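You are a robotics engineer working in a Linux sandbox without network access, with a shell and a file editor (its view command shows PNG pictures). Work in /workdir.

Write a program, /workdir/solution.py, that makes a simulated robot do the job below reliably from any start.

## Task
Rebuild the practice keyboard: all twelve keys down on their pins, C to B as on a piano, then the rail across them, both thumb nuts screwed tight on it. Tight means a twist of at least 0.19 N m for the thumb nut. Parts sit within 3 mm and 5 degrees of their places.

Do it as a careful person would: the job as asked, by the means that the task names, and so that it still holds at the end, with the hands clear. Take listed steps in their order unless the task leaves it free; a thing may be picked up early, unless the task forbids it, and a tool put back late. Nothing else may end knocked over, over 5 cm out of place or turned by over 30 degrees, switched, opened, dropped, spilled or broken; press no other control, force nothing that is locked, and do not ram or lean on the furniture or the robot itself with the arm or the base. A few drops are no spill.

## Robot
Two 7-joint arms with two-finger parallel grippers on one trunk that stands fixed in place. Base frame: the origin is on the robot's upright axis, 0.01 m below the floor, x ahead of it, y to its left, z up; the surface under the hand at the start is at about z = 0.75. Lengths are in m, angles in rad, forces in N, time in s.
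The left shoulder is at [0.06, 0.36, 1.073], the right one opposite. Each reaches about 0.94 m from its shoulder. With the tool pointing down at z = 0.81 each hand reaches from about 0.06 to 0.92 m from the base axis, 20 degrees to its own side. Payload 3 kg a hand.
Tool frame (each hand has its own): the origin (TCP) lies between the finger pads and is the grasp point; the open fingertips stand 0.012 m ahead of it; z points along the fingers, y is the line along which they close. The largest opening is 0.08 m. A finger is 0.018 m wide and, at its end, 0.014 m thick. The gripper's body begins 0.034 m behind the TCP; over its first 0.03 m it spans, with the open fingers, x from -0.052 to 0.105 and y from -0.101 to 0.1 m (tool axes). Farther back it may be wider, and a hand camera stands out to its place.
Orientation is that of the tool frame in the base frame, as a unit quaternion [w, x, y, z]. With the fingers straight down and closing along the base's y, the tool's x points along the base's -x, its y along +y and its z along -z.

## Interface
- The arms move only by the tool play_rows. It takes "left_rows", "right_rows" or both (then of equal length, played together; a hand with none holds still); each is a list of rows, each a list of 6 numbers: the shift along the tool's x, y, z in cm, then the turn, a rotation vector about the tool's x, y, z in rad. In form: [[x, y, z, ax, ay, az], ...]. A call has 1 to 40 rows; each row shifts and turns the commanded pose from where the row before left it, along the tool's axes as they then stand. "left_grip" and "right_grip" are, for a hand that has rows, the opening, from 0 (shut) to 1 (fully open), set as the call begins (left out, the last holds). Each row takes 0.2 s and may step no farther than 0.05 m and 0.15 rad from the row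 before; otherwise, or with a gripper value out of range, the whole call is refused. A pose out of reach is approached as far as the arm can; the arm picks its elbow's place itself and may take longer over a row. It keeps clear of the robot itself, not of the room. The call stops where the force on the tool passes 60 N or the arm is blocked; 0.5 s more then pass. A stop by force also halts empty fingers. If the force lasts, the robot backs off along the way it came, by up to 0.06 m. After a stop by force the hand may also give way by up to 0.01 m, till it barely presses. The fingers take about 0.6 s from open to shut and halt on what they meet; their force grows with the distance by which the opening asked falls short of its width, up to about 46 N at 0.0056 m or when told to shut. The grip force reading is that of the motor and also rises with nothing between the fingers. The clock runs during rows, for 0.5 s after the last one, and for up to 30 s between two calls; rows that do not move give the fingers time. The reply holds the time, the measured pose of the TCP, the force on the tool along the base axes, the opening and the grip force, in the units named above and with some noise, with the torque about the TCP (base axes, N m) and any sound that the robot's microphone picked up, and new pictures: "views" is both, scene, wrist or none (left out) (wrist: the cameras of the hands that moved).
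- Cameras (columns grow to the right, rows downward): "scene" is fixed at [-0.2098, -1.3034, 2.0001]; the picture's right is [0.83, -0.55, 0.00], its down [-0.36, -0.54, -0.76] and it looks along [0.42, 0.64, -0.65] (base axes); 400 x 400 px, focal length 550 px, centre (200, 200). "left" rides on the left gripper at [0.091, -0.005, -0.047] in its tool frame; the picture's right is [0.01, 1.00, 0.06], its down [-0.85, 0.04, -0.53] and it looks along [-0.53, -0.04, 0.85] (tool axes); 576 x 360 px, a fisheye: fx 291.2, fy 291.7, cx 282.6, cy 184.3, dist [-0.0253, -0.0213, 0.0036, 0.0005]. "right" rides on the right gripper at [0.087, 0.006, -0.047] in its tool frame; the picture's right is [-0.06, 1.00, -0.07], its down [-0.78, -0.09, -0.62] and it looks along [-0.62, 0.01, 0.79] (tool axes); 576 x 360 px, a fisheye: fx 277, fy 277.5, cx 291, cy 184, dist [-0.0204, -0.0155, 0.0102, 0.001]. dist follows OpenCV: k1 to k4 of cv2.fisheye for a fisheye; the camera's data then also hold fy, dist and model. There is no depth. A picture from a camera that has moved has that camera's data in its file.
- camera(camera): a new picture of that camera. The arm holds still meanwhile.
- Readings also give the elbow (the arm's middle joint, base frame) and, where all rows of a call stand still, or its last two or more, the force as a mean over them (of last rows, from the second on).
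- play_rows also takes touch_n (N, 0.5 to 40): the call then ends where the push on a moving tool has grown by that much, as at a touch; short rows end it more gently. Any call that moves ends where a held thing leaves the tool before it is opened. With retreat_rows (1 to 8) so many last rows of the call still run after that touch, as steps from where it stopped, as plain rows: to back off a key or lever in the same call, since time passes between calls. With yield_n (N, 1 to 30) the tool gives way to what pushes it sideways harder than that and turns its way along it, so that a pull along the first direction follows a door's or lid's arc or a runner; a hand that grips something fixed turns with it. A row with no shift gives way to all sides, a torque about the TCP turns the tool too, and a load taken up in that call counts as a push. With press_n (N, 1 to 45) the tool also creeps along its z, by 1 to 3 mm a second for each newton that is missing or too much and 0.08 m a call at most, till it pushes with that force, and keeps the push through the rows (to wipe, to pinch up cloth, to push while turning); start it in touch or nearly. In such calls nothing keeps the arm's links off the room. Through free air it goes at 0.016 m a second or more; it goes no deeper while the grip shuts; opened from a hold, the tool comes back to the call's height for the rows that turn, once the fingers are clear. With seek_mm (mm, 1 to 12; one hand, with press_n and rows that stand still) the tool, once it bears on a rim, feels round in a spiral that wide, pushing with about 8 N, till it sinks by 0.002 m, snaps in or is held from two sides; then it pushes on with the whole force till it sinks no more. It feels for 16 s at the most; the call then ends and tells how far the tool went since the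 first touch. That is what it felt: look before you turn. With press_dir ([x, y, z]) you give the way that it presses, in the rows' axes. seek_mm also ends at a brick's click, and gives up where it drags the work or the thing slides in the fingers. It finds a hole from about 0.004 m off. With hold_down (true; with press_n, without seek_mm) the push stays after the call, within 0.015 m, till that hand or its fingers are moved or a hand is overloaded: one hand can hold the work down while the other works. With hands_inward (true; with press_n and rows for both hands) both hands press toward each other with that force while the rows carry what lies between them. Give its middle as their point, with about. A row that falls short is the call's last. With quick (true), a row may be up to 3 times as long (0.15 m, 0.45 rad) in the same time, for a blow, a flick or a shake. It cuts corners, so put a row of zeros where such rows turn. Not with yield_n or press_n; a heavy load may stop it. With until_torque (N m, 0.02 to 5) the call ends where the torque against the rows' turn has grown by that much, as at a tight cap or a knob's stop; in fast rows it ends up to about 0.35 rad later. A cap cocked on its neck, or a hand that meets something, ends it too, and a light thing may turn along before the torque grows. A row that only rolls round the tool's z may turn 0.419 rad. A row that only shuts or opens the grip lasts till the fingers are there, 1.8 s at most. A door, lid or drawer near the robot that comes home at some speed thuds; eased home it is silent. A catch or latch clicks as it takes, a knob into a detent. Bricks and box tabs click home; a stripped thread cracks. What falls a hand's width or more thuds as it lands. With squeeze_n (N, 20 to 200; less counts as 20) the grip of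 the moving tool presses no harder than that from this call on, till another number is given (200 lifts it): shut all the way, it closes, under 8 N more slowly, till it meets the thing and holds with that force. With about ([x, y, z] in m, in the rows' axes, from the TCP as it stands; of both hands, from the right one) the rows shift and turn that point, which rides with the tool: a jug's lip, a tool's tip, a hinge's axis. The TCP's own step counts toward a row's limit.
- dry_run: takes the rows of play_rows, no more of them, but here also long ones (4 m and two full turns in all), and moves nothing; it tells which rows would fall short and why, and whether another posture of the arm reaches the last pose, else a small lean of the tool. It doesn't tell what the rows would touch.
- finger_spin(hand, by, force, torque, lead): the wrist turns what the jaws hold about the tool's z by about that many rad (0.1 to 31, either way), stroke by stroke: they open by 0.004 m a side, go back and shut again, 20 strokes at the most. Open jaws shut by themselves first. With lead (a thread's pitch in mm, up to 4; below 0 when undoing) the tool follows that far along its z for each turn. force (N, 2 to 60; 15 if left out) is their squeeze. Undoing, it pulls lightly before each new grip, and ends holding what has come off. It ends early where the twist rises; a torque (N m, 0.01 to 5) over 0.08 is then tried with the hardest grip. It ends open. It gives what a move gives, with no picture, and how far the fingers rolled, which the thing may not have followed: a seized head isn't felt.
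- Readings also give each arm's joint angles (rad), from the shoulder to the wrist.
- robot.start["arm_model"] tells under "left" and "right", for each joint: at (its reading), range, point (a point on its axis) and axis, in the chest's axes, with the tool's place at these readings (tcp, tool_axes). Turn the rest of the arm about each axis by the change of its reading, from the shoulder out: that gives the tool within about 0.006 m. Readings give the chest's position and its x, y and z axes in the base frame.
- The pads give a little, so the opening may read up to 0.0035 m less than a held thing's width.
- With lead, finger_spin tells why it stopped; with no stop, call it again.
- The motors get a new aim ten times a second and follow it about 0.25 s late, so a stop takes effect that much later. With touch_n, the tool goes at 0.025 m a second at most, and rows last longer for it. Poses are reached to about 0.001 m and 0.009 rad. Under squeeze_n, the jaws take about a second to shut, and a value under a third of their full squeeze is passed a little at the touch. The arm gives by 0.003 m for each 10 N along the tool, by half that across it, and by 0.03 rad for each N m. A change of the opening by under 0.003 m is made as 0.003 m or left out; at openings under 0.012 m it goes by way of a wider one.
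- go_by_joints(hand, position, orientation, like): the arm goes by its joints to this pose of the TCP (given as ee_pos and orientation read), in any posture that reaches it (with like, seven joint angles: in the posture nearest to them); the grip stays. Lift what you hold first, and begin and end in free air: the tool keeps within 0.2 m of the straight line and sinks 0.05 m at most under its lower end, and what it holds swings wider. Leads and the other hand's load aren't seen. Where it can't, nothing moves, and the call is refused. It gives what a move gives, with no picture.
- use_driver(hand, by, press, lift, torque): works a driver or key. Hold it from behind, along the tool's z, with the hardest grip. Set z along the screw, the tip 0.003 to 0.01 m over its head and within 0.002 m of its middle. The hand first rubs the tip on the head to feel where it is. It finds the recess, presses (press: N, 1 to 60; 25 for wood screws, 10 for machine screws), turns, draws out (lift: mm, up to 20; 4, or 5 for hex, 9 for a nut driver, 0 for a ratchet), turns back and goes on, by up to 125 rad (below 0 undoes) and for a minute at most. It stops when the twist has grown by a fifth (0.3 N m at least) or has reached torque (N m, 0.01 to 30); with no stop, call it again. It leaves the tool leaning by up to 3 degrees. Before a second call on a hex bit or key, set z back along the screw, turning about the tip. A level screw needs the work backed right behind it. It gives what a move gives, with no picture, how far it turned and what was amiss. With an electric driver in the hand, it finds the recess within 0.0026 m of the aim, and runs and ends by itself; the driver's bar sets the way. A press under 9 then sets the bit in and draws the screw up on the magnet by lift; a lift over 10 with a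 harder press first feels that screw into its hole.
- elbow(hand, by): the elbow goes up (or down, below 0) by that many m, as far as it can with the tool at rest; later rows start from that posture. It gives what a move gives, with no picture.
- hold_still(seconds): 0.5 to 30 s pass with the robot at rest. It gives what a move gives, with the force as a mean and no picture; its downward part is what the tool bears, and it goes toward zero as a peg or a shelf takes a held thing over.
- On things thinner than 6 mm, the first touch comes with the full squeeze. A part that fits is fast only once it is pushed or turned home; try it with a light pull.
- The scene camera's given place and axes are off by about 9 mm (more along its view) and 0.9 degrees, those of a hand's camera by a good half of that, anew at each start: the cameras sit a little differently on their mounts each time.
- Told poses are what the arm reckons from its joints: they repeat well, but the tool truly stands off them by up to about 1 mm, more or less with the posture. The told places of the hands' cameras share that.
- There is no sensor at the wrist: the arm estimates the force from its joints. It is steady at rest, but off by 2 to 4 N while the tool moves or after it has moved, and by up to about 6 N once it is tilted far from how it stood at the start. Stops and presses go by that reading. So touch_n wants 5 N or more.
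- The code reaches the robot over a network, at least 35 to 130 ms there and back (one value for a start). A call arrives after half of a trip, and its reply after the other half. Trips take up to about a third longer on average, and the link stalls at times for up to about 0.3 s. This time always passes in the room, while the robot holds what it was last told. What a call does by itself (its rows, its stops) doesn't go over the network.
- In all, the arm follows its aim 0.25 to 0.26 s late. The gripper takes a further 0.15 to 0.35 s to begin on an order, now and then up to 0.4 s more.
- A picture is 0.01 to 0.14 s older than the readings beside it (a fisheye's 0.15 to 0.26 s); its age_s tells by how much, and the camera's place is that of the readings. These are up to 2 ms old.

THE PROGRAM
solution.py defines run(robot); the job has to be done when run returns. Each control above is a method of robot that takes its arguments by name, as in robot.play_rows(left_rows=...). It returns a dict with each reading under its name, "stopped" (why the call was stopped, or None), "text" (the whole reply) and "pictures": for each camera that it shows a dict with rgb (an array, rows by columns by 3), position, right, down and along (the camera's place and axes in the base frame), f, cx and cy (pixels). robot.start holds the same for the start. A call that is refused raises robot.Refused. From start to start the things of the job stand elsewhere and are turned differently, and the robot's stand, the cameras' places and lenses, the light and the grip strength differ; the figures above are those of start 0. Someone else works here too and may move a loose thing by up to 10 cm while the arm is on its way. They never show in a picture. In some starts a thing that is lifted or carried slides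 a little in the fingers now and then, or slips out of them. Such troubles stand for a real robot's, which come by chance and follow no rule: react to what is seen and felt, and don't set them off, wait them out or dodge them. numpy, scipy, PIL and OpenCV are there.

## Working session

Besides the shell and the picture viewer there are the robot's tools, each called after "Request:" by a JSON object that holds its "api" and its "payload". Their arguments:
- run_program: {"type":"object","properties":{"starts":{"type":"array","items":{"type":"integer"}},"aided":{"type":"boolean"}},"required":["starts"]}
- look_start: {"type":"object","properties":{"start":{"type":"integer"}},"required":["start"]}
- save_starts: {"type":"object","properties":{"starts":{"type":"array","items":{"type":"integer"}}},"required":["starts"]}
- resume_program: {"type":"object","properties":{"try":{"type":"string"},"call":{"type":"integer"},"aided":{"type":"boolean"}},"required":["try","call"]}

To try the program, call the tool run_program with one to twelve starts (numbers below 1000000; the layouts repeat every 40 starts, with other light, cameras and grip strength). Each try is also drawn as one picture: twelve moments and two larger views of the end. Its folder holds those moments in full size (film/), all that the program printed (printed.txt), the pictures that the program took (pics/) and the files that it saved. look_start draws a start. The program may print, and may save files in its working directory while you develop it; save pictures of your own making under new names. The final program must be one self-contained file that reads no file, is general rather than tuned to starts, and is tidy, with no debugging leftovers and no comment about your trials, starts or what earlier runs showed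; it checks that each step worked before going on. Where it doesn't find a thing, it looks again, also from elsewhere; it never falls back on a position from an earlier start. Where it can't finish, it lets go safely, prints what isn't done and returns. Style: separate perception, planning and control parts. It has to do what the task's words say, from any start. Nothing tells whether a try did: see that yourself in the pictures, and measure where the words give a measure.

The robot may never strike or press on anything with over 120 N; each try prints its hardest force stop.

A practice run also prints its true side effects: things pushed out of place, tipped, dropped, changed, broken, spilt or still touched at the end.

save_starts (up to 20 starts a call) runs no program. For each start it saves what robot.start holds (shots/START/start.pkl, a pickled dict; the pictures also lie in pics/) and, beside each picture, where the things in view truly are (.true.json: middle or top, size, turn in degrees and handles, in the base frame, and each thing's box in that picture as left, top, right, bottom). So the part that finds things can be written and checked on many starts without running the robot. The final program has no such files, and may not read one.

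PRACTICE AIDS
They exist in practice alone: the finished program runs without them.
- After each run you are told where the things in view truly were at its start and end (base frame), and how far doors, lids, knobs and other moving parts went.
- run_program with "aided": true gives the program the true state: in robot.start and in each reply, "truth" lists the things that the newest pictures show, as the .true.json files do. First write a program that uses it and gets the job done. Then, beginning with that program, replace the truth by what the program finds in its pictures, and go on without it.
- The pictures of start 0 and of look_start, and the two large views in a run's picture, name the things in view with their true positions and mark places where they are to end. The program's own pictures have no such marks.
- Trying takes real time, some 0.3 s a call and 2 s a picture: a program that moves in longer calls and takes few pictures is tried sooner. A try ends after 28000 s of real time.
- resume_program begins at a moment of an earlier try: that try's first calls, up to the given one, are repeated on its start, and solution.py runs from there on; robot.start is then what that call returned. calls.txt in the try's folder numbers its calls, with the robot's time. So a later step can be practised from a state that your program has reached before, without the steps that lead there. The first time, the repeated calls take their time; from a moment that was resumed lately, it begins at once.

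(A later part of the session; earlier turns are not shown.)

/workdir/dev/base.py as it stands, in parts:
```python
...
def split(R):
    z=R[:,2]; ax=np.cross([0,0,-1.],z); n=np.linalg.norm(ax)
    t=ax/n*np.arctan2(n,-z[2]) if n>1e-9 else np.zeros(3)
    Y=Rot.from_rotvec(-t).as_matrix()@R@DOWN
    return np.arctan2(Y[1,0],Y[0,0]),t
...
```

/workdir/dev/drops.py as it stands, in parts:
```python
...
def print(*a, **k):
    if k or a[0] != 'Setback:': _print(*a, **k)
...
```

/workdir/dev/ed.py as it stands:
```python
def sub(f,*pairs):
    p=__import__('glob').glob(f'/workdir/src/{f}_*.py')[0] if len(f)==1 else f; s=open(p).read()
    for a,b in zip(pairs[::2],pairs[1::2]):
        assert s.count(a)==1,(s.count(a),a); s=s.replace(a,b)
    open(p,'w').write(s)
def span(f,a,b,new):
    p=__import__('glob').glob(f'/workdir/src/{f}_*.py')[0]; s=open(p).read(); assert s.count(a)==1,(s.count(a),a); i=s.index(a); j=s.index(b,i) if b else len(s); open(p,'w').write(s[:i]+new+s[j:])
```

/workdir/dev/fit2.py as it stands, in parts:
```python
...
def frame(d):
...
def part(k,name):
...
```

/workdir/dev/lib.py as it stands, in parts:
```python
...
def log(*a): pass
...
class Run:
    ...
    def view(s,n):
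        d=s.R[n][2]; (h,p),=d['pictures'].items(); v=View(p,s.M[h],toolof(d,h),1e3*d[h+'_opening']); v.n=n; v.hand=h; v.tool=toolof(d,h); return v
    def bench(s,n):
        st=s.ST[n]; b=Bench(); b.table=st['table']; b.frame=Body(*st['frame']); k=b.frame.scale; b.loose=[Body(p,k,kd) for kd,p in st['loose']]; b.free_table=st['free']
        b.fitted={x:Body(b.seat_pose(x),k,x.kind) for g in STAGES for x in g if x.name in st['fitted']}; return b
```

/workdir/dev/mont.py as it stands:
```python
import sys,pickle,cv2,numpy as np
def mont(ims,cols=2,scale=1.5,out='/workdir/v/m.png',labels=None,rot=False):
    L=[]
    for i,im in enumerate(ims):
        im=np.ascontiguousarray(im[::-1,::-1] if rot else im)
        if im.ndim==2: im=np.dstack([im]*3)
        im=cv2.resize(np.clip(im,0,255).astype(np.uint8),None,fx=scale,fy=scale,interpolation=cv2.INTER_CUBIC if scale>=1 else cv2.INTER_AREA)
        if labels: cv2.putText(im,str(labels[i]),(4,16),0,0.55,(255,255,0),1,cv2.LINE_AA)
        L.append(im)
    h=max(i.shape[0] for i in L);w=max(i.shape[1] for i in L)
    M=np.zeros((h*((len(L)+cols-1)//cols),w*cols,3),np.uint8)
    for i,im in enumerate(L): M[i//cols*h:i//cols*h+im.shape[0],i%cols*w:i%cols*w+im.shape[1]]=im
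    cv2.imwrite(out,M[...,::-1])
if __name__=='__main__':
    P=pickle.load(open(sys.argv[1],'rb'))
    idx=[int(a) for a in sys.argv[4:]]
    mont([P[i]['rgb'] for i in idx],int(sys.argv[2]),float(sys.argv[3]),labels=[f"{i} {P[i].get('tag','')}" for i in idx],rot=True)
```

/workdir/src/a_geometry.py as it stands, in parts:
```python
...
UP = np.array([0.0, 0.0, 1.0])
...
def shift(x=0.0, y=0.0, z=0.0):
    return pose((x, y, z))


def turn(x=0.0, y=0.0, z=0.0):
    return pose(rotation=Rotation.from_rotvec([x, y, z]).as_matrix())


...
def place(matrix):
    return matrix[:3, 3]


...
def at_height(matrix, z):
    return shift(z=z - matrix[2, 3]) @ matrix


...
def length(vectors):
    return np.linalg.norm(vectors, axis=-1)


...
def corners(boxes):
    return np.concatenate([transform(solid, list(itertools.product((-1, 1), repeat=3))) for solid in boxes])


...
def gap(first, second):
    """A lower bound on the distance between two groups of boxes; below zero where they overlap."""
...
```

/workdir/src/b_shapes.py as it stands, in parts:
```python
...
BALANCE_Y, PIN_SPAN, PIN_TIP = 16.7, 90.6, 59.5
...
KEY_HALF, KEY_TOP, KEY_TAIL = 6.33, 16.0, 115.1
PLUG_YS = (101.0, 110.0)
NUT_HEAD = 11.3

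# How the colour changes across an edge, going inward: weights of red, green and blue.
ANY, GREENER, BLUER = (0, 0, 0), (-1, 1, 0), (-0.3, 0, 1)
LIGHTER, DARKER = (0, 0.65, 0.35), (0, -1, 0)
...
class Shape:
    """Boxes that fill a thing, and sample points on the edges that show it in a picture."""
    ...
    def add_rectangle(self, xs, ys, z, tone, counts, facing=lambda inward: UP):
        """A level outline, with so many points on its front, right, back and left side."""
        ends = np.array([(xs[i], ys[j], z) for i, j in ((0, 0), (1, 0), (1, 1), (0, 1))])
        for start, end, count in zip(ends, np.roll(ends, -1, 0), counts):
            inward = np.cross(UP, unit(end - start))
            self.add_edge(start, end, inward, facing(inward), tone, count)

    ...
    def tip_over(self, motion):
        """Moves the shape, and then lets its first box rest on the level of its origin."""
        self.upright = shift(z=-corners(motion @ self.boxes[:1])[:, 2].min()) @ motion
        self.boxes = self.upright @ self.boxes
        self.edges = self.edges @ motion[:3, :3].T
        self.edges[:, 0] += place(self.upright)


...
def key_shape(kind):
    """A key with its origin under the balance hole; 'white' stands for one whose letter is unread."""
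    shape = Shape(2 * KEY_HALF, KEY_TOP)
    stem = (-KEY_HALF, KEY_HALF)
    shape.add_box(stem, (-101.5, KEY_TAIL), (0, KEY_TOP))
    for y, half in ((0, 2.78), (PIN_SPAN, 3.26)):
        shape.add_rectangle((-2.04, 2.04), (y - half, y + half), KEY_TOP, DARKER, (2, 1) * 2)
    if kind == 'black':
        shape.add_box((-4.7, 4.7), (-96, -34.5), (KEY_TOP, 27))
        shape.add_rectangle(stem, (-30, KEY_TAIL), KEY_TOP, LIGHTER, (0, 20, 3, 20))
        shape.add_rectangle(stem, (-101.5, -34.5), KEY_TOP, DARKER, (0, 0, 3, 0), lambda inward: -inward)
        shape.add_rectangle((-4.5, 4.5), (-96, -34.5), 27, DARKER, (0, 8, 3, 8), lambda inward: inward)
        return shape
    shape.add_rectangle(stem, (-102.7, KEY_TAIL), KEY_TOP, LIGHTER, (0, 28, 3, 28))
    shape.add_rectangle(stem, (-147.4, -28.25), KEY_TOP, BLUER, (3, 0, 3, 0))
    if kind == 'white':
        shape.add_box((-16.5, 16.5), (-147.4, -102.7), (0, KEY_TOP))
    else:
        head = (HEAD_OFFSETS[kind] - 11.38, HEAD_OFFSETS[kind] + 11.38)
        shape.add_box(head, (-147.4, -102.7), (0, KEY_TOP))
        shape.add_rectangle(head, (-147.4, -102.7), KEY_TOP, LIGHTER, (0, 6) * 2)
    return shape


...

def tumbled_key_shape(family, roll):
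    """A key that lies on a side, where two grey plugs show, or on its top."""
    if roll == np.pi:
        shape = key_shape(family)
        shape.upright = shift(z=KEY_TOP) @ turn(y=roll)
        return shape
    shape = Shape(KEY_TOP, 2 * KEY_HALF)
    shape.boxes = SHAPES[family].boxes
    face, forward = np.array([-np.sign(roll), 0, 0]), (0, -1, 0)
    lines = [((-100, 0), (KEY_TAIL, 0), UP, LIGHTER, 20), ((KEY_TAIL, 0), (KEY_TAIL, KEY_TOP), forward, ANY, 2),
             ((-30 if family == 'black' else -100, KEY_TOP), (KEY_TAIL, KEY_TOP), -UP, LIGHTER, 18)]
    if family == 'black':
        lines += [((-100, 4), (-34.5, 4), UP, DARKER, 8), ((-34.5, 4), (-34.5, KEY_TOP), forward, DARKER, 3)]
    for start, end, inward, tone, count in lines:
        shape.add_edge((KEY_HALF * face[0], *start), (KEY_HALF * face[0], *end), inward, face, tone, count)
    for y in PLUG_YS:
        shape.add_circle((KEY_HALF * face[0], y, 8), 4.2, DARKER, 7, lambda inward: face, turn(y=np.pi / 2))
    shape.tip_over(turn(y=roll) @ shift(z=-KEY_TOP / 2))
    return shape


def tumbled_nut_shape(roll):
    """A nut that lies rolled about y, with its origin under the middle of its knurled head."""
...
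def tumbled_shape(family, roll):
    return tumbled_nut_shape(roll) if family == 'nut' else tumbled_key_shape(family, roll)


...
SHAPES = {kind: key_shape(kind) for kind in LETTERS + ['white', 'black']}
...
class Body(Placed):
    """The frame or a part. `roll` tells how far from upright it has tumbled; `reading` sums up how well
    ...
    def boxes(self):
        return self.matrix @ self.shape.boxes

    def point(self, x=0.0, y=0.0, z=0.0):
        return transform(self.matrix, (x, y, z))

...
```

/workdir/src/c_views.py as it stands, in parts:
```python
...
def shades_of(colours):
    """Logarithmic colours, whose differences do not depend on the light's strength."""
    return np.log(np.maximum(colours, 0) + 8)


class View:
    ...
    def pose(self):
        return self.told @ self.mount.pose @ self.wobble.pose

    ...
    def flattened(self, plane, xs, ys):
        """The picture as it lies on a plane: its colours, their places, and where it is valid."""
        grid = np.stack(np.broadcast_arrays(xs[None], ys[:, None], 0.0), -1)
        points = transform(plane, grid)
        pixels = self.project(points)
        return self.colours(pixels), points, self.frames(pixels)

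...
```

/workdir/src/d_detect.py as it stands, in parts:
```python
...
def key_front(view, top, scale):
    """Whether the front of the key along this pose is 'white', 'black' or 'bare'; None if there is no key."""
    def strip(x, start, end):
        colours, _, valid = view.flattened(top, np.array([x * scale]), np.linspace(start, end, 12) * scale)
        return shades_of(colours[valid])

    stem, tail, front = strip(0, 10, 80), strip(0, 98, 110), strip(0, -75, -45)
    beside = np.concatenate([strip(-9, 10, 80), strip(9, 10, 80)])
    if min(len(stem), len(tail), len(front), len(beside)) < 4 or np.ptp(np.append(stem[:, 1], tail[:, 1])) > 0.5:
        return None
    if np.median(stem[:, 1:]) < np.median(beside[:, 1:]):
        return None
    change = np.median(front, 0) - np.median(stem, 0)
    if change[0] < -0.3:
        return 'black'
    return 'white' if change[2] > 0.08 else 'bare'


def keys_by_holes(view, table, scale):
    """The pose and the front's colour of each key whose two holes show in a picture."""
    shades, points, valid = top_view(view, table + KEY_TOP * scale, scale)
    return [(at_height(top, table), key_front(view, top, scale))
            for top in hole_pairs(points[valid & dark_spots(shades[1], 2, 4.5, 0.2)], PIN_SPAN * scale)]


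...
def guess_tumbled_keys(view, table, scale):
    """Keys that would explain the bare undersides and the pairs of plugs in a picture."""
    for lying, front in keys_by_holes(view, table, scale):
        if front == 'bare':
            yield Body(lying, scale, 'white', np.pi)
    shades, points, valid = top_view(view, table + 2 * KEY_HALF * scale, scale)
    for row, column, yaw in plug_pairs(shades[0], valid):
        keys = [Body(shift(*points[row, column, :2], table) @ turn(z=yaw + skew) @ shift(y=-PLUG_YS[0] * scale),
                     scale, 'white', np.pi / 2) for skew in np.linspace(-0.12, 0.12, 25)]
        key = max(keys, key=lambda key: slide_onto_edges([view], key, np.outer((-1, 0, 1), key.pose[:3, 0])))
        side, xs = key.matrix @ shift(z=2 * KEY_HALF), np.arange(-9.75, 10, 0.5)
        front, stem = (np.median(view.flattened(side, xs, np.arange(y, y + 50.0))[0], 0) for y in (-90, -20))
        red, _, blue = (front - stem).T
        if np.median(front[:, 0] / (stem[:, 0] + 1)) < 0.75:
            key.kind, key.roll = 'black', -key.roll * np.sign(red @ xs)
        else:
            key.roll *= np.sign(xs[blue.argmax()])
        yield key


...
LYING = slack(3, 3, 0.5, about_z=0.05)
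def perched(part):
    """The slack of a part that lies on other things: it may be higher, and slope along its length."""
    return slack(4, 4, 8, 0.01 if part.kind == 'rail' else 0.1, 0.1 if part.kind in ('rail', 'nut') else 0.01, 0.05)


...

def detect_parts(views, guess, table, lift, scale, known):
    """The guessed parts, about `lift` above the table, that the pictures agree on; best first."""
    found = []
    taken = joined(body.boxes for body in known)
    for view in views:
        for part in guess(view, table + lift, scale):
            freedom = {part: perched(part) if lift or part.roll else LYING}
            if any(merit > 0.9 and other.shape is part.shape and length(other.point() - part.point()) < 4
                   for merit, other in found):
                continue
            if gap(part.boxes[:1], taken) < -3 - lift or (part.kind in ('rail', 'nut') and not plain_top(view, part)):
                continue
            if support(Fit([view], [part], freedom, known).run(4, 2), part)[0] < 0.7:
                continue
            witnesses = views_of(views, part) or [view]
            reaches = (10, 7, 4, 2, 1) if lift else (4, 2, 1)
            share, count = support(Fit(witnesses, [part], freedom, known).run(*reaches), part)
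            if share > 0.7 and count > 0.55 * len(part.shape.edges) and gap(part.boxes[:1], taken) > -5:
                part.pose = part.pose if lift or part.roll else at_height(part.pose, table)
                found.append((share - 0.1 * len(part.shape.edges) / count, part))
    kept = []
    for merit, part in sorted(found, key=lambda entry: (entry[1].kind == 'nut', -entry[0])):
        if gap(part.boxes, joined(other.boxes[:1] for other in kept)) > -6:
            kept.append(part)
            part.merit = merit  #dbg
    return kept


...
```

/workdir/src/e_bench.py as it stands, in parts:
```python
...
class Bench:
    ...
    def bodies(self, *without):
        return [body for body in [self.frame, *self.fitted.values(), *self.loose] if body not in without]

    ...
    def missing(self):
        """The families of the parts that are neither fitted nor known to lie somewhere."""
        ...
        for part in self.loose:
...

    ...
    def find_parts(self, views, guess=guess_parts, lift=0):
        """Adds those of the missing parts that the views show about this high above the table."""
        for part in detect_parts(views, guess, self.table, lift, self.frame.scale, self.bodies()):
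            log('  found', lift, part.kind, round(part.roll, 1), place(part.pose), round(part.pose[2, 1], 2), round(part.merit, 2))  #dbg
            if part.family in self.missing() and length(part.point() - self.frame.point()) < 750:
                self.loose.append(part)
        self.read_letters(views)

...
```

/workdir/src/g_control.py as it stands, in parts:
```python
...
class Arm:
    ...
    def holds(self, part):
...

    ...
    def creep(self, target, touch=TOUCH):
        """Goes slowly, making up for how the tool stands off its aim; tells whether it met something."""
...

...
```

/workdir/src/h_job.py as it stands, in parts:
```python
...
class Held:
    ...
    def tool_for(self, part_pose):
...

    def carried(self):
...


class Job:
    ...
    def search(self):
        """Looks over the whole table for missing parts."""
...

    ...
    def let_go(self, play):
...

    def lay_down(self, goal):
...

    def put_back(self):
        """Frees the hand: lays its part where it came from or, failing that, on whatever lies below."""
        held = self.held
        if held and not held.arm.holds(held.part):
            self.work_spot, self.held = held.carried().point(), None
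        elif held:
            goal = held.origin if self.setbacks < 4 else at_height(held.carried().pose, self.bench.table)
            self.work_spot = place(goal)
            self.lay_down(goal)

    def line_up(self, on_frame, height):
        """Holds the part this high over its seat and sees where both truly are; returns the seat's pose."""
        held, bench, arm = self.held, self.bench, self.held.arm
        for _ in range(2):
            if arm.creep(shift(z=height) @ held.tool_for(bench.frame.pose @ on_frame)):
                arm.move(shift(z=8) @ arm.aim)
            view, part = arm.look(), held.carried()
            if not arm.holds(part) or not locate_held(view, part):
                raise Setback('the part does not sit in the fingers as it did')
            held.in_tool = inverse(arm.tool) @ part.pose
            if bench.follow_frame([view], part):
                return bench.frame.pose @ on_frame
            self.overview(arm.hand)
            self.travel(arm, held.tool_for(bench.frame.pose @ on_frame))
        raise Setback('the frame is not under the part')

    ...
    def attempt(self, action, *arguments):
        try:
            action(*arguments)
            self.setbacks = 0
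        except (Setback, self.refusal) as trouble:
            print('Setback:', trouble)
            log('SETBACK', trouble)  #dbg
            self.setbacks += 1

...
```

View /workdir/v/m.png

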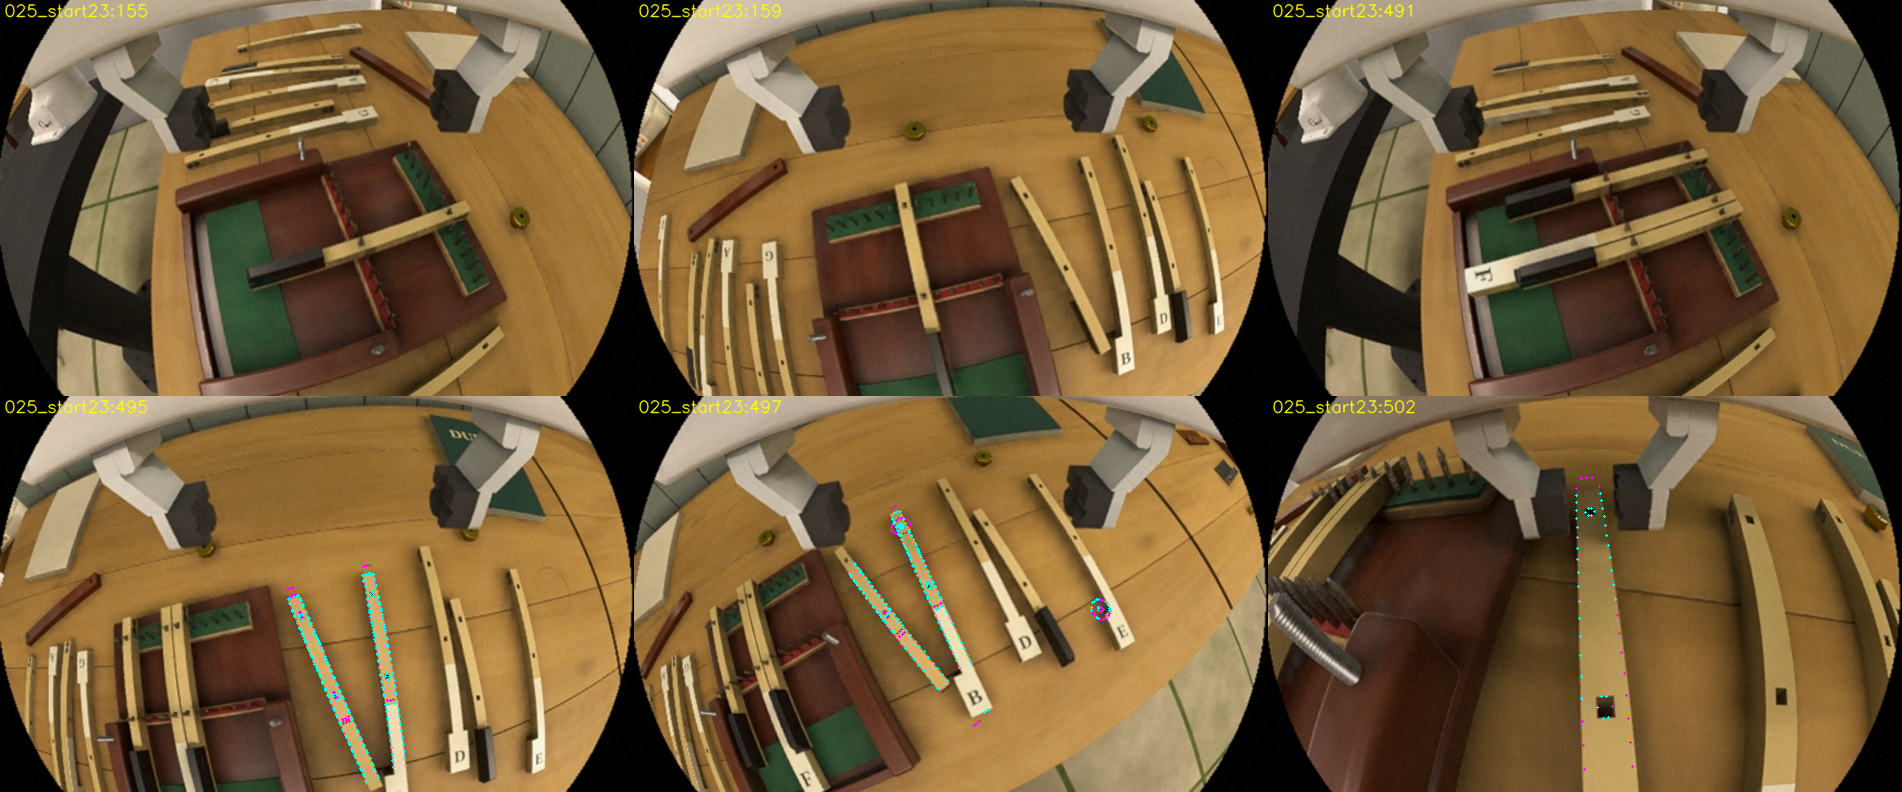

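```bash
cd /workdir && cat dev/ed.py && cat > /tmp/st.py <<'EOF'
exec(open('/workdir/dev/lib.py').read())
from multiprocessing import Pool
def feats(view,top,scale):
    def strip(x,a,b,n=12):
        c,_,v=view.flattened(top,np.array([x*scale]),np.linspace(a,b,n)*scale); return shades_of(c[v])
    stem,front,past=strip(0,10,80),strip(0,-75,-45),strip(0,104,137)
    ch=np.median(front,0)-np.median(stem,0)
    return [*ch, np.ptp(past,axis=0).max() if len(past)>8 else np.nan]
def one(name):
    r=Run(name); n0=min(k for k in r.ST if len(r.ST[k]['loose'])>10); b=r.bench(n0); out=[]
    for i in range(1,n0):
        if r.R[i][2]['pictures']:
            v=r.view(i)
            for lying,f in keys_by_holes(v,b.table,b.frame.scale):
                if f in('black','white'):
                    true=any(p.family==f and length(p.point()-place(lying))<5 for p in b.loose)
                    out.append((f,true,feats(v,shift(z=16*b.frame.scale)@lying,b.frame.scale)))
    return out
names=[d.split('/')[-1] for d in sorted(glob.glob('/workdir/runs/02[01]_*'))]
with Pool(4) as p: O=sum(p.map(one,names),[])
for f in('black','white'):
    for t in(True,False):
        A=np.array([o[2] for o in O if o[:2]==(f,t)])
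        if len(A):
            A=np.c_[A,A[:,0]-A[:,1]]; print(f,t,len(A)); print(np.nanpercentile(A,[0,1,10,50,90,99,100],axis=0).T)
r=Run('025_start23'); b=r.bench(497)
for i in(157,159,161,493,495,497):
    v=r.view(i)
    for lying,f in keys_by_holes(v,b.table,b.frame.scale):
        if f and length(place(lying)[:2]-(680,-170))<55: print(i,f,place(lying),np.round(feats(v,shift(z=16*b.frame.scale)@lying,b.frame.scale),2))
EOF
nproc; time python /tmp/st.py
```

```text
def sub(f,*pairs):
    p=__import__('glob').glob(f'/workdir/src/{f}_*.py')[0] if len(f)==1 else f; s=open(p).read()
    for a,b in zip(pairs[::2],pairs[1::2]):
        assert s.count(a)==1,(s.count(a),a); s=s.replace(a,b)
    open(p,'w').write(s)
def span(f,a,b,new):
    p=__import__('glob').glob(f'/workdir/src/{f}_*.py')[0]; s=open(p).read(); assert s.count(a)==1,(s.count(a),a); i=s.index(a); j=s.index(b,i) if b else len(s); open(p,'w').write(s[:i]+new+s[j:])
2
black True 416
[[-2.2  -1.97 -1.82 -1.55 -1.   -0.51 -0.4 ]
 [-2.31 -2.12 -1.89 -1.55 -0.91 -0.4  -0.27]
 [-2.3  -2.13 -1.82 -1.32 -0.6  -0.13  0.12]
 [ 0.27  0.33  0.43  0.64  1.02  1.5   2.1 ]
 [-0.18 -0.16 -0.12 -0.01  0.09  0.16  0.29]]
black False 596
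[[-2.16 -1.45 -0.87 -0.44 -0.33 -0.3  -0.3 ]
 [-2.03 -1.43 -0.95 -0.53 -0.39 -0.28  0.13]
 [-1.78 -1.38 -0.91 -0.53 -0.3  -0.1   0.25]
 [ 0.13  0.37  0.43  0.56  1.95  2.47  2.89]
 [-0.51 -0.18 -0.07  0.09  0.2   0.39  0.49]]
white True 584
[[-0.16 -0.04  0.03  0.12  0.2   0.32  0.54]
 [-0.05  0.07  0.14  0.23  0.31  0.41  0.61]
 [ 0.16  0.28  0.39  0.49  0.6   0.73  0.9 ]
 [ 0.1   0.26  0.41  0.61  0.97  2.02  2.7 ]
 [-0.27 -0.24 -0.14 -0.1  -0.08 -0.06 -0.05]]
white False 50
[[-0.3  -0.3  -0.27  0.03  0.34  0.8   0.85]
 [-0.19 -0.18 -0.13  0.13  0.46  0.76  0.8 ]
 [ 0.09  0.1   0.11  0.47  0.72  0.86  0.9 ]
 [ 0.22  0.25  0.4   0.59  2.01  2.53  2.86]
 [-0.22 -0.22 -0.17 -0.13 -0.01  0.06  0.07]]
157 black [ 713.67 -153.28  732.91] [-1.21 -1.15 -0.8   0.08]
159 bare [ 630.7  -184.65  732.91] [0.01 0.01 0.03 0.69]
159 bare [ 713.11 -152.66  732.91] [-0.2  -0.31 -0.47  0.04]
161 white [ 634.36 -182.48  732.91] [0.1  0.11 0.14 0.63]
161 bare [ 713.86 -151.46  732.91] [-0.24 -0.34 -0.5   0.05]
493 white [ 632.83 -183.31  732.91] [0.08 0.08 0.1  0.55]
493 bare [ 713.3  -152.29  732.91] [-0.27 -0.38 -0.53  0.06]
495 bare [ 630.16 -182.06  732.91] [0.01 0.01 0.04 0.59]
495 bare [ 712.57 -152.01  732.91] [-0.18 -0.28 -0.43  0.05]
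497 white [ 633.51 -180.19  732.91] [0.08 0.08 0.1  1.11]
497 black [ 713.97 -151.11  732.91] [-1.08 -1.   -0.61  0.05]
real	0m24.134s
user	0m40.475s
sys	0m2.668s
```

```bash
cd /workdir && cat > /tmp/e.py <<'EOF'
import sys; sys.path.insert(0,'dev')
from ed import *
sub('d','''    stem, tail, front = strip(0, 10, 80), strip(0, 98, 110), strip(0, -75, -45)
    beside = np.concatenate([strip(-9, 10, 80), strip(9, 10, 80)])
    if min(len(stem), len(tail), len(front), len(beside)) < 4 or np.ptp(np.append(stem[:, 1], tail[:, 1])) > 0.5:
        return None
    if np.median(stem[:, 1:]) < np.median(beside[:, 1:]):
        return None
''','''    stem, tail, end, front = strip(0, 10, 80), strip(0, 98, 110), strip(0, 104, 137), strip(0, -75, -45)
    beside = np.concatenate([strip(-9, 10, 80), strip(9, 10, 80)])
    if min(len(stem), len(tail), len(front), len(beside)) < 4 or np.ptp(np.append(stem[:, 1], tail[:, 1])) > 0.5:
        return None
    if np.median(stem[:, 1:]) < np.median(beside[:, 1:]) or np.ptp(end, axis=0).max() < 0.18:
        return None
''',"change[2] > 0.08 else","change[2] > 0.2 else",
'''            yield Body(lying, scale, 'white', np.pi)
''','''            yield Body(lying, scale, 'white', np.pi)
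            yield Body(lying @ shift(z=KEY_TAIL * CAP_SLOPE) @ turn(x=-CAP_SLOPE), scale, 'black', np.pi)
''','''def detect_parts(views, guess, table, lift, scale, known):
''','''def detect_parts(views, guess, table, lift, scale, known, missing):
''','''            freedom = {part: perched(part) if lift or part.roll else LYING}
''','''            freedom = {part: perched(part) if lift or part.roll else LYING}
            if part.roll and part.family not in missing:
                continue
''')
sub('e',"lift, self.frame.scale, self.bodies()):","lift, self.frame.scale, self.bodies(), self.missing()):")
sub('b',"PLUG_YS = (101.0, 110.0)\n","PLUG_YS = (101.0, 110.0)\nKEY_HOLES = ((-2.78, 2.78), (PIN_SPAN - 3.26, PIN_SPAN + 3.26))\nCAP_SLOPE = 0.073\n",
'''    for y, half in ((0, 2.78), (PIN_SPAN, 3.26)):
        shape.add_rectangle((-2.04, 2.04), (y - half, y + half), KEY_TOP, DARKER, (2, 1) * 2)
''','''    for ys in KEY_HOLES:
        shape.add_rectangle((-2.04, 2.04), ys, KEY_TOP, DARKER, (2, 1) * 2)
''','''def tumbled_key_shape(family, roll):
    """A key that lies on a side, where two grey plugs show, or on its top."""
    if roll == np.pi:
        shape = key_shape(family)
        shape.upright = shift(z=KEY_TOP) @ turn(y=roll)
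        return shape
''','''def overturned_key_shape(family):
    """A key that shows its bare underside."""
    shape = Shape(2 * KEY_HALF, KEY_TOP)
    shape.boxes = SHAPES[family].boxes
    ends = corners(shape.boxes)[:, 1].min(), KEY_TAIL
    shape.add_rectangle((-KEY_HALF, KEY_HALF), ends, 0, LIGHTER, (8, 28, 3, 28), lambda inward: -UP)
    for ys in KEY_HOLES:
        shape.add_rectangle((-2.04, 2.04), ys, 0, DARKER, (2, 1) * 2, lambda inward: -UP)
    shape.tip_over(turn(y=np.pi))
    return shape


def sideways_key_shape(family, roll):
    """A key that lies on a side, where two grey plugs show."""
''','''    return tumbled_nut_shape(roll) if family == 'nut' else tumbled_key_shape(family, roll)
''','''    if family == 'nut':
        return tumbled_nut_shape(roll)
    return overturned_key_shape(family) if roll == np.pi else sideways_key_shape(family, roll)
''')
EOF
python /tmp/e.py && grep -l "found 0 white 3.1" runs/*/log.txt; grep -H "found .* white 3.1" runs/*/log.txt; grep -H "found .* black 3.1" runs/*/log.txt
cat > /tmp/t.py <<'EOF'
exec(open('/workdir/dev/lib.py').read())
import re
def test(r,n,ids):
    b=r.bench(min(k for k in r.ST if k>=n)); V=[r.view(i) for i in ids]
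    for g in (guess_parts,guess_tumbled_keys):
        P=detect_parts(V,g,b.table,0,b.frame.scale,[b.frame,*b.fitted.values()],['white','black'])
        print(n,g.__name__,[(p.kind,round(p.roll,1),place(p.pose).round().tolist(),round(p.pose[2,1],2),round(p.merit,2)) for p in P if p.roll or p.merit<.9])
r=Run('025_start23'); test(r,161,(157,159,161)); test(r,497,(493,495,497))
for f in glob.glob('/workdir/runs/02[3-5]*/log.txt'):
    ns={int(l.split()[0]) for l in open(f) if re.search('found 0 white 3.1',l)}
    if ns:
        r=Run(f.split('/')[-2]); print(f)
        for n in ns: test(r,n,[i for i in range(n-8,n+1) if r.R[i][2]['pictures']][-3:])
EOF
python /tmp/t.py 2>&1 | sed 's/np.float64//g'
```

```text
runs/025_start23/log.txt
runs/025_start23/log.txt:161  293   found 0 white 3.1 [ 628.56 -181.76  741.67] -0.07 0.88
runs/025_start23/log.txt:205  400   found 0 white 3.1 [ 628.42 -181.88  741.63] -0.07 0.91
runs/025_start23/log.txt:290  611   found 0 white 3.1 [ 628.94 -181.7   741.39] -0.07 0.91
runs/025_start23/log.txt:345  774   found 0 white 3.1 [ 628.46 -181.89  741.7 ] -0.07 0.91
runs/025_start23/log.txt:397  933   found 0 white 3.1 [ 628.41 -181.77  741.73] -0.07 0.9
runs/025_start23/log.txt:478 1142   found 0 white 3.1 [ 628.58 -181.84  741.74] -0.07 0.91
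161 guess_parts [('nut', 0.0, [779.0, 159.0, 733.0], (-0.0), (0.77))]
161 guess_tumbled_keys [('black', 3.1, [629.0, -182.0, 741.0], (-0.08), (0.96)), ('black', 3.1, [734.0, -237.0, 733.0], (-0.0), (0.75)), ('white', (-1.6), [679.0, -305.0, 732.0], (0.03), (0.74)), ('white', 3.1, [449.0, 112.0, 735.0], (-0.01), (0.72))]
497 guess_parts [('nut', 0.0, [813.0, -370.0, 733.0], (-0.0), (0.87))]
497 guess_tumbled_keys [('black', 3.1, [629.0, -182.0, 741.0], (-0.07), (0.96))]
/workdir/runs/025_start23/log.txt
161 guess_parts [('nut', 0.0, [779.0, 159.0, 733.0], (-0.0), (0.77))]
161 guess_tumbled_keys [('black', 3.1, [629.0, -182.0, 741.0], (-0.08), (0.96)), ('black', 3.1, [734.0, -237.0, 733.0], (-0.0), (0.75)), ('white', (-1.6), [679.0, -305.0, 732.0], (0.03), (0.74)), ('white', 3.1, [449.0, 112.0, 735.0], (-0.01), (0.72))]
290 guess_parts [('nut', 0.0, [811.0, -33.0, 733.0], (0.0), (0.87)), ('nut', 0.0, [781.0, 160.0, 733.0], (-0.0), (0.74))]
290 guess_tumbled_keys [('black', 3.1, [629.0, -182.0, 741.0], (-0.07), (0.96))]
205 guess_parts [('black', 0.0, [733.0, -237.0, 733.0], (0.0), (0.85))]
205 guess_tumbled_keys [('black', 3.1, [629.0, -182.0, 741.0], (-0.07), (0.96))]
397 guess_parts []
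397 guess_tumbled_keys [('black', 3.1, [629.0, -182.0, 741.0], (-0.07), (0.94))]
345 guess_parts [('nut', 0.0, [812.0, -370.0, 733.0], (-0.0), (0.87)), ('nut', 0.0, [780.0, 159.0, 733.0], (0.0), (0.73))]
345 guess_tumbled_keys [('black', 3.1, [629.0, -182.0, 741.0], (-0.07), (0.96)), ('white', (-1.6), [644.0, -425.0, 730.0], (0.07), (0.73)), ('black', 3.1, [449.0, 112.0, 733.0], (-0.01), (0.65))]
478 guess_parts [('nut', 0.0, [809.0, -34.0, 733.0], (0.0), (0.82))]
478 guess_tumbled_keys [('black', 3.1, [629.0, -182.0, 741.0], (-0.06), (0.94))]
```

```bash
cd /workdir && grep -hE "found [0-9]+ (white|black) -?1.6" runs/02[3-5]*/log.txt | awk '{print $4,$5,$NF}' | sort | uniq -c | tr '\n' ';'; echo; cat dev/mkresume.py; cat /tmp/prep.py; cat dev/build.py
```

```text
      1 0 black 0.94;      3 0 black 0.95;      7 0 black 0.96;      1 0 black 0.97;      1 0 white 0.61;      1 0 white 0.95;      4 0 white 0.97;      1 18 white 0.55;
"""python dev/mkresume.py RUN LOOKCALL [tight seats...] -> /tmp/resume.py, to be passed to build.py"""
import sys,pickle,base64
st=pickle.load(open(f'/workdir/runs/{sys.argv[1]}/ov.pkl','rb'))[1]; n=max(k for k in st if k<=int(sys.argv[2])); s=st[n]
s['start']={k:v for k,v in pickle.load(open(f'/workdir/runs/{sys.argv[1]}/rec.pkl','rb'))[0][2].items()}
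open('/tmp/resume.py','w').write(f'''
import base64
_S = pickle.loads(base64.b64decode({base64.b64encode(pickle.dumps(s))!r}))
_init = Job.__init__
def _resumed(job, robot):
    now = robot.start; robot.start = _S['start']
    for p in robot.start['pictures'].values(): p['rgb'] = np.zeros((360, 576, 3))
    _init(job, robot); b = job.bench
    for h, a in job.arms.items(): a.reply = now; a.aim = a.tool; a.mount.pose = _S['mounts'][h]
    b.table = _S['table']; b.frame = Body(*_S['frame']); k = b.frame.scale; b.free_table = _S['free']
    b.loose = [Body(p, k, kd, reading=1.0 * (np.array(LETTERS) == kd)) for kd, p in _S['loose']]
    b.fitted = {{x: Body(b.seat_pose(x), k, x.kind) for g in STAGES for x in g if x.name in _S['fitted']}}
    job.tight = set(NUT_SEATS) & set(b.fitted)
    v = job.look_at(b.frame.point(0, -10, 46), 240, 1.5, 0.45, 'right'); b.follow_frame([v]); b.likeness = portrait(v, b.frame)
    _prepare(job)
Job.__init__ = _resumed
'''); print(n,[k for k,_ in s['loose']])
def _prepare(job):
    job.work_spot = np.array([540, 150, 741.]); job.setbacks = 1
import glob,sys
s=''.join(open(f).read() for f in sorted(glob.glob('/workdir/src/*.py')))
if 'final' in sys.argv: s=''.join(l for l in s.splitlines(True) if '#dbg' not in l)
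else: s+=open('/workdir/dev/wrap.py').read()+''.join(open(a).read() for a in sys.argv[1:])
compile(s,'s','exec'); open('/workdir/solution.py','w').write(s); print(s.count('\n'),'lines')
```

```bash
cd /workdir && python - <<'EOF'
import sys; sys.path.insert(0,'dev')
from ed import *
sub('d','''            if share > 0.7 and count > 0.55 * len(part.shape.edges) and gap(part.boxes[:1], taken) > -5:
''','''            well_seen = share > (0.82 if part.roll else 0.7) and count > 0.55 * len(part.shape.edges)
            if well_seen and gap(part.boxes[:1], taken) > -5:
''')
EOF
cat > /tmp/prep.py <<'EOF'
def _prepare(job):
    job.work_spot = np.array([610, -79, 741.]); job.setbacks = 1
EOF
python dev/mkresume.py 025_start23 161 && python dev/build.py /tmp/resume.py /tmp/prep.py; sed -n '158,164p' runs/025_start23/calls.txt | cut -c1-150
```

```text
161 ['B', 'C', 'A', 'D', 'F', 'E', 'G', 'rail', 'black', 'nut', 'nut', 'black', 'black']
2178 lines
158 290.3 s play_rows
159 291.1 s play_rows
160 292.6 s play_rows
161 293.4 s play_rows
162 313.2 s play_rows
163 314.2 s elbow
164 315.1 s elbow
```

Request:
{"api": "resume_program", "payload": {"try": "025_start23", "call": 161, "aided": true}}

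```text
start 23: the program ran to its end; ended at 1720 s after 595 calls; force stops 0; side effects: none; picture: runs/026_start23/film.png
truly, at the start (base frame, m): practice keyboard frame middle [0.595, -0.038, 0.77], turned -80.0 degrees; white c key middle [0.555, 0.271, 0.741], turned -95.0 degrees; black key middle [0.622, -0.191, 0.746], turned -87.0 degrees; white d key middle [0.662, -0.304, 0.741], turned -89.0 degrees; black key middle [0.521, 0.165, 0.746], turned -83.0 degrees; white e key middle [0.628, -0.415, 0.741], turned -90.0 degrees; white f key middle [0.598, 0.419, 0.741], turned 97.0 degrees; black key middle [0.55, 0.334, 0.746], turned -82.0 degrees; white g key middle [0.551, 0.13, 0.741], turned 99.0 degrees; black key middle [0.615, -0.367, 0.746], turned -83.0 degrees; white a key middle [0.553, 0.219, 0.741], turned 93.0 degrees; black key middle [0.62, -0.529, 0.746], turned 105.0 degrees; white b key middle [0.63, -0.239, 0.741], turned -86.0 degrees; key rail middle [0.738, 0.244, 0.74], turned -63.0 degrees; thumb nut middle [0.809, -0.033, 0.741], turned 83.0 degrees; thumb nut middle [0.813, -0.371, 0.741], turned 169.0 degrees
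truly, at the end (base frame, m): practice keyboard frame middle [0.594, -0.038, 0.77], turned -79.0 degrees; white c key middle [0.583, 0.03, 0.77], turned -80.0 degrees; black key middle [0.629, -0.093, 0.775], turned -79.0 degrees; white d key middle [0.587, 0.008, 0.77], turned -80.0 degrees; black key middle [0.607, 0.025, 0.775], turned -79.0 degrees; white e key middle [0.591, -0.015, 0.77], turned -79.0 degrees; white f key middle [0.595, -0.037, 0.77], turned -80.0 degrees; black key middle [0.612, -0.002, 0.775], turned -79.0 degrees; white g key middle [0.6, -0.06, 0.77], turned -80.0 degrees; black key middle [0.623, -0.068, 0.775], turned -79.0 degrees; white a key middle [0.604, -0.082, 0.77], turned -80.0 degrees; black key middle [0.619, -0.042, 0.775], turned -79.0 degrees; white b key middle [0.608, -0.105, 0.77], turned -79.0 degrees; key rail middle [0.591, -0.038, 0.787], turned -80.0 degrees; thumb nut middle [0.573, 0.054, 0.802], turned -140.0 degrees; thumb nut middle [0.608, -0.131, 0.802], turned -50.0 degrees
Setback: stopped in row 6 (left hand): the held thing left the tool
Setback: stopped in row 7 (left hand): the held thing left the tool
Setback: stopped in row 5 (right hand): the held thing left the tool
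The keyboard is rebuilt.
```

```bash
cd /workdir && python dev/summ.py 026 | cut -c1-900; cat src/a_geometry.py; cat dev/t2.py
```

```text
026_start23 h -0.1..1.7 s0.84 held0.60 116:!ld thing left the tool 283:relay-black 283:TURN 304:!ld thing left the tool 314:relay-black 314:TURN 368:relay-black 368:TURN 438:down-rail[26.5,9.6,27.1] 444:PECK 504:snug7[0.26,0.19,0.19,0.36,0.48] 516:!ld thing left the tool 531:lies 0 0.01 0.88 108 [0.74 0.54 0.51 0.48] 592:snug8[0.29,0.15,0.42,0.36,0.28]
"""Rebuilds the practice keyboard: twelve keys on their pins, then the rail, then both thumb nuts.

Lengths are in millimetres, angles in radians and forces in newtons; a pose is a 4 x 4 matrix.
"""
import functools
import itertools
from dataclasses import dataclass, field, replace

import cv2
import numpy as np
from scipy.ndimage import gaussian_filter1d
from scipy.optimize import linear_sum_assignment
from scipy.spatial import KDTree
from scipy.spatial.transform import Rotation

SIDES = {'left': 1, 'right': -1}
FULL_OPENING = 80.0


class Setback(Exception):
    """A step did not work; the job goes on after a fresh look."""


# ======================================================================================
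# Geometry
# ======================================================================================

UP = np.array([0.0, 0.0, 1.0])
FINGERS_DOWN = np.diag([-1.0, 1.0, -1.0, 1.0])


def pose(position=(0, 0, 0), rotation=np.eye(3)):
    matrix = np.eye(4)
    matrix[:3, :3], matrix[:3, 3] = rotation, position
    return matrix


def shift(x=0.0, y=0.0, z=0.0):
    return pose((x, y, z))


def turn(x=0.0, y=0.0, z=0.0):
    return pose(rotation=Rotation.from_rotvec([x, y, z]).as_matrix())


def turn_vector(matrix):
    return Rotation.from_matrix(matrix[:3, :3]).as_rotvec()


def inverse(matrix):
    return np.linalg.inv(matrix)


def transform(matrix, points):
    return np.asarray(points, float) @ matrix[:3, :3].T + matrix[:3, 3]


def place(matrix):
    return matrix[:3, 3]


def heading(matrix):
    return np.arctan2(matrix[1, 0], matrix[0, 0])


def at_height(matrix, z):
    return shift(z=z - matrix[2, 3]) @ matrix


def wrap(angle):
    return (angle + np.pi) % (2 * np.pi) - np.pi


def length(vectors):
    return np.linalg.norm(vectors, axis=-1)


def unit(vectors):
    return vectors / (length(vectors)[..., None] + 1e-12)


def box(xs, ys, zs):
    """A box, as the matrix that maps the cube from -1 to 1 onto it."""
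    limits = np.array([xs, ys, zs], float)
    return pose(limits.mean(1), np.diag(np.ptp(limits, axis=1) / 2))


def corners(boxes):
    return np.concatenate([transform(solid, list(itertools.product((-1, 1), repeat=3))) for solid in boxes])


def grown(boxes, margin):
    boxes = boxes.copy()
    boxes[:, :3, :3] *= 1 + margin / np.linalg.norm(boxes[:, :3, :3], axis=1, keepdims=True)
    return boxes


def joined(groups):
    return np.concatenate([np.zeros((0, 4, 4)), *groups])


def gap(first, second):
    """A lower bound on the distance between two groups of boxes; below zero where they overlap."""
    def along_faces(a, b):
        half = np.linalg.norm(a[:, :3, :3], axis=1)
        normals = (a[:, :3, :3] / half[:, None]).transpose(0, 2, 1)
        apart = abs(np.einsum('nij,nmj->nmi', normals, b[None, :, :3, 3] - a[:, None, :3, 3]))
        return (apart - half[:, None] - abs(normals[:, None] @ b[None, :, :3, :3]).sum(-1)).max(-1)

    return np.maximum(along_faces(first, second), along_faces(second, first).T).min(initial=np.inf)


def hidden(eye, points, boxes):
    """Tells for each point whether a box stands between it and the eye."""
    covered = np.zeros(len(points), bool)
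    last = 1 - 2.0 / length(points - eye)
    for into_box in inverse(boxes):
        start = transform(into_box, eye)[:, None]
        way = into_box[:3, :3] @ (points - eye).T + 1e-9
        low, high = (-1 - start) / way, (1 - start) / way
        enter, leave = np.minimum(low, high).max(0), np.maximum(low, high).min(0)
        covered |= (enter < leave) & (enter < last) & (leave > 0)
    return covered


exec(open('/workdir/dev/lib.py').read())
def sim(st):
    start=pickle.load(open(f'shots/{st}/start.pkl','rb')); T=layout(st); b=Bench(); b.frame=T[0]; b.table=T[0].pose[2,3]; b.loose=T[1:]; b.map_free_table([])
    P=Planner(b,{h:Reach(start,h) for h in SIDES}); o=[]; t0=time.time()
    while b.open_seats() and len(o)<25:
        m=P.next_move()
        if not m: o.append('STUCK '+str([p.kind for p in b.loose])); break
        if isinstance(m,Rake):
            bar=m.part.boxes[0]; al=max(bar[:3,:2].T,key=length); sh=(place(m.start)-place(bar))@al/(al@al); way=place(m.start)-place(m.end); lever=np.sign(sh)*np.hypot(sh,1)*al; pv=shift(*place(bar)+sh*al-lever)
            m.part.pose=pv@turn(z=np.arctan2((length(way)-6)*np.cross(unit(way),lever)[2],lever@lever))@inverse(pv)@m.part.pose; o.append(f'RAKE {m.hand} {sh:.1f} {length(way):.0f} t{np.arccos(-m.start[2,2]):.2f}'); continue
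        tilt=np.arccos(-m.grip[2,2]); odd=m.cost>2.6 or not m.seat
        o.append(f"{m.part.kind[0]}{m.hand[0]}[{'RELAY ' if not m.seat else ''}u{m.grip[1,3]+m.grip[0,3]:.0f} z{m.grip[2,3]:.0f} t{tilt:.1f} p{m.play} c{m.cost:.1f}]" if odd else '')
        m.part.pose=m.goal
        if m.seat: b.loose.remove(m.part); b.fitted[m.seat]=m.part
    return f"{st} {' '.join(filter(None,o))} {time.time()-t0:.0f}s"
if __name__=='__main__':
    from multiprocessing import Pool
    for r in Pool(2).imap(sim,[int(a) for a in sys.argv[1:]] or range(40)): print(r,flush=True)
```

```bash
cd /workdir && time python dev/t2.py 2>&1 | tail -45 | cut -c1-200
```

```text
/workdir/dev/t2.py:11: RuntimeWarning: invalid value encountered in arccos
  tilt=np.arccos(-m.grip[2,2]); odd=m.cost>2.6 or not m.seat
0  4s
1 bl[u113 z18 t0.0 p3 c5.0] nl[u-4 z17 t0.2 p5 c3.6] 10s
2 rl[u30 z15 t0.0 p5 c2.7] 7s
3 Fl[u106 z15 t0.0 p5 c3.5] bl[RELAY u-77 z15 t0.0 p5 c5.0] nr[u4 z17 t0.2 p5 c4.5] 9s
4 nr[RELAY u-15 z18 t0.6 p3 c10.6] bl[u-12 z18 t0.0 p2 c3.7] Cr[u12 z16 t0.0 p5 c3.9] br[u56 z16 t0.0 p2 c5.0] Er[u-12 z18 t0.0 p2 c4.0] nr[u2 z17 t0.2 p5 c5.6] 15s
5 Cr[u31 z17 t0.2 p5 c4.4] nr[u0 z16 t0.0 p5 c3.5] 5s
6 bl[u17 z15 t0.0 p5 c4.3] 6s
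7 br[u17 z15 t0.0 p3 c2.7] 7s
/workdir/dev/t2.py:11: RuntimeWarning: invalid value encountered in arccos
  tilt=np.arccos(-m.grip[2,2]); odd=m.cost>2.6 or not m.seat
8 bl[u17 z15 t0.0 p2 c3.3] Bl[u17 z15 t0.0 p5 c2.7] Fl[u29 z15 t0.0 p5 c2.9] Gl[RELAY u-29 z18 t0.0 p3 c3.3] 10s
9 br[u17 z15 t0.0 p2 c2.6] nl[u3 z17 t0.2 p5 c3.7] nl[RELAY u0 z17 t0.5 p5 c3.7] 7s
10 Gl[u31 z18 t0.0 p2 c2.9] Cl[u117 z16 t0.0 p5 c3.3] 7s
11 br[u13 z21 t0.0 p3 c3.4] rr[u31 z17 t0.3 p5 c3.5] 7s
12 Gl[u107 z15 t0.0 p5 c3.6] 5s
13 RAKE left 0.4 86 t0.50 10s
14 Dr[u32 z21 t0.0 p5 c2.6] Al[u13 z16 t0.0 p5 c3.1] bl[u13 z16 t0.0 p5 c5.1] Bl[u13 z16 t0.0 p5 c4.5] RAKE right -0.8 66 t0.50 8s
15 rl[RELAY u-92 z19 t0.0 p5 c5.1] 4s
16 bl[u109 z16 t0.0 p3 c3.0] Dl[RELAY u-73 z16 t0.0 p5 c3.1] 16s
17  6s
18 nr[RELAY u8 z17 t0.5 p5 c3.8] 6s
19  3s
20 br[u112 z18 t0.0 p5 c3.2] Al[RELAY u-75 z18 t0.0 p5 c3.5] nr[u4 z17 t0.2 p5 c3.6] 13s
21 bl[u64 z15 t0.0 p2 c2.9] Ar[u105 z15 t0.0 p5 c2.9] 6s
22 br[u73 z16 t0.0 p2 c2.9] Cr[u55 z18 t0.0 p2 c3.4] rl[u-31 z15 t0.0 p5 c3.1] 8s
23 nr[u3 z17 t0.2 p5 c3.9] 4s
24 Dl[u37 z21 t0.0 p5 c2.9] nl[u1 z17 t0.2 p5 c3.1] 8s
25 Ar[u49 z18 t0.0 p2 c3.3] 5s
26 bl[u18 z15 t0.0 p5 c3.1] Bl[u18 z15 t0.0 p5 c3.5] 3s
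27 Cl[RELAY u-57 z15 t0.0 p3 c3.1] nr[u0 z15 t0.0 p5 c3.1] 8s
28 Ar[u43 z18 t0.0 p2 c3.0] nl[u0 z16 t0.0 p5 c5.0] 6s
29 nl[u2 z17 t0.2 p5 c3.7] 4s
30  4s
31 nr[u-5 z17 t0.2 p5 c3.8] 4s
32 Fl[u105 z18 t0.0 p3 c3.8] nr[u5 z17 t0.2 p5 c4.1] 7s
33 Dr[u17 z15 t0.0 p5 c4.4] Gl[u-17 z16 t0.2 p5 c5.5] bl[RELAY u28 z15 t0.0 p5 c1.0] RAKE left -0.8 86 t0.65 rl[u-46 z16 t0.3 p5 c4.4] 14s
34 br[RELAY u-29 z15 t0.0 p5 c2.3] 8s
35 br[u114 z18 t0.0 p1.2 c5.6] rl[u-95 z15 t0.0 p5 c3.3] 9s
36 nr[RELAY u-5 z18 t0.5 p5 c3.4] nr[u-2 z17 t0.2 p5 c2.9] 5s
37 br[RELAY u-32 z18 t0.0 p5 c2.9] Al[RELAY u-70 z18 t0.0 p5 c3.4] rl[u32 z15 t0.0 p5 c2.7] nr[u4 z17 t0.2 p5 c3.5] 15s
38  6s
39 Bl[u18 z16 t0.0 p5 c4.3] 7s
real	2m28.224s
user	4m53.408s
sys	0m0.197s
```

```bash
cd /workdir && python - <<'EOF'
import sys; sys.path.insert(0,'dev')
from ed import *
span('h','    def put_back(self):','    def line_up','''    def put_back(self):
        """Frees the hand: lays its part where it came from or, failing that, on whatever lies right below."""
        held = self.held
        if not held:
            return
        self.work_spot = held.carried().point()
        if not held.arm.holds(held.part):
            self.held = None
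        elif self.setbacks < 4:
            self.lay_down(held.origin)
            self.work_spot = place(held.origin)
        else:
            held.arm.creep(held.tool_for(at_height(held.carried().pose, self.bench.table)), touch=6)
            self.let_go(5)

''')
sub('h',"except (Setback, self.refusal) as trouble:","except (Setback, self.refusal, ValueError, cv2.error) as trouble:")
EOF
python dev/build.py; cat dev/wrap.py | head -60
```

```text
2165 lines


# ---- development wrapper
import pickle, traceback
np.set_printoptions(suppress=True, linewidth=220, precision=2)
_LOG = open('log.txt', 'w'); _N = [0, 0.0]; _REC = []; _HP = []
def log(*a): print(f'{_N[0]:3d} {_N[1]:4.0f}', *a, file=_LOG, flush=True)
class _Spy:
    def __init__(s, r): s.r = r; s.start = r.start; s.Refused = r.Refused; s.keep('start', {}, r.start)
    def keep(s, name, k, rep):
        d = dict(rep); d['pictures'] = {c: {a: b for a, b in p.items() if a != 'rgb'} for c, p in (rep.get('pictures') or {}).items()}; _REC.append((name, k, d))
    def __getattr__(s, name):
        def call(**k):
            rep = getattr(s.r, name)(**k); _N[0] += 1; _N[1] = rep.get('clock', _N[1]); s.keep(name, k, rep)
            extra = [l for l in rep['text'].split('\n') if not l.startswith(('left', 'right', 'chest', 'clock', 'stops so', 'hardest press', 'fingers rolled', 'strokes'))]
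            hp = [l for l in rep['text'].split('\n') if l.startswith('hardest press')]
            if hp and hp != _HP: _HP[:] = hp; log('ARMPRESS', hp)
            if extra: log('    >', name, extra)
            return rep
        return call
_OV = {}; _ST = {}; _frun = Fit.run; _look = Arm.look
def _fit(s, *a):
    tr = _frun(s, *a)
    for t in tr:
        if hasattr(t.view, 'n') and len(t.points): _OV.setdefault(t.view.n, []).append((t.body.kind, t.view.project(transform(t.body.matrix, t.points)).astype(np.float32), t.confirmed(), id(t.body)))
    return tr
Fit.run = _fit
def run(robot):
    job = Job(_Spy(robot))
    def look(s):
        v = _look(s); v.n = _N[0]; b = job.bench; h = getattr(job, 'held', None)
        _ST[v.n] = dict(mounts={k: a.mount.pose for k, a in job.arms.items()}, table=b.table, frame=b.frame and (b.frame.pose, b.frame.scale), loose=[(p.kind, p.pose) for p in b.loose], fitted=[x.name for x in b.fitted], held=h and (h.part.kind, h.in_tool), free=b.free_table)
        return v
    Arm.look = look
    try: job.run()
    except Exception: log(traceback.format_exc()); print('CRASH', traceback.format_exc()[-80:])
    finally: pickle.dump(_REC, open('rec.pkl', 'wb')); pickle.dump((_OV, _ST), open('ov.pkl', 'wb'))
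```

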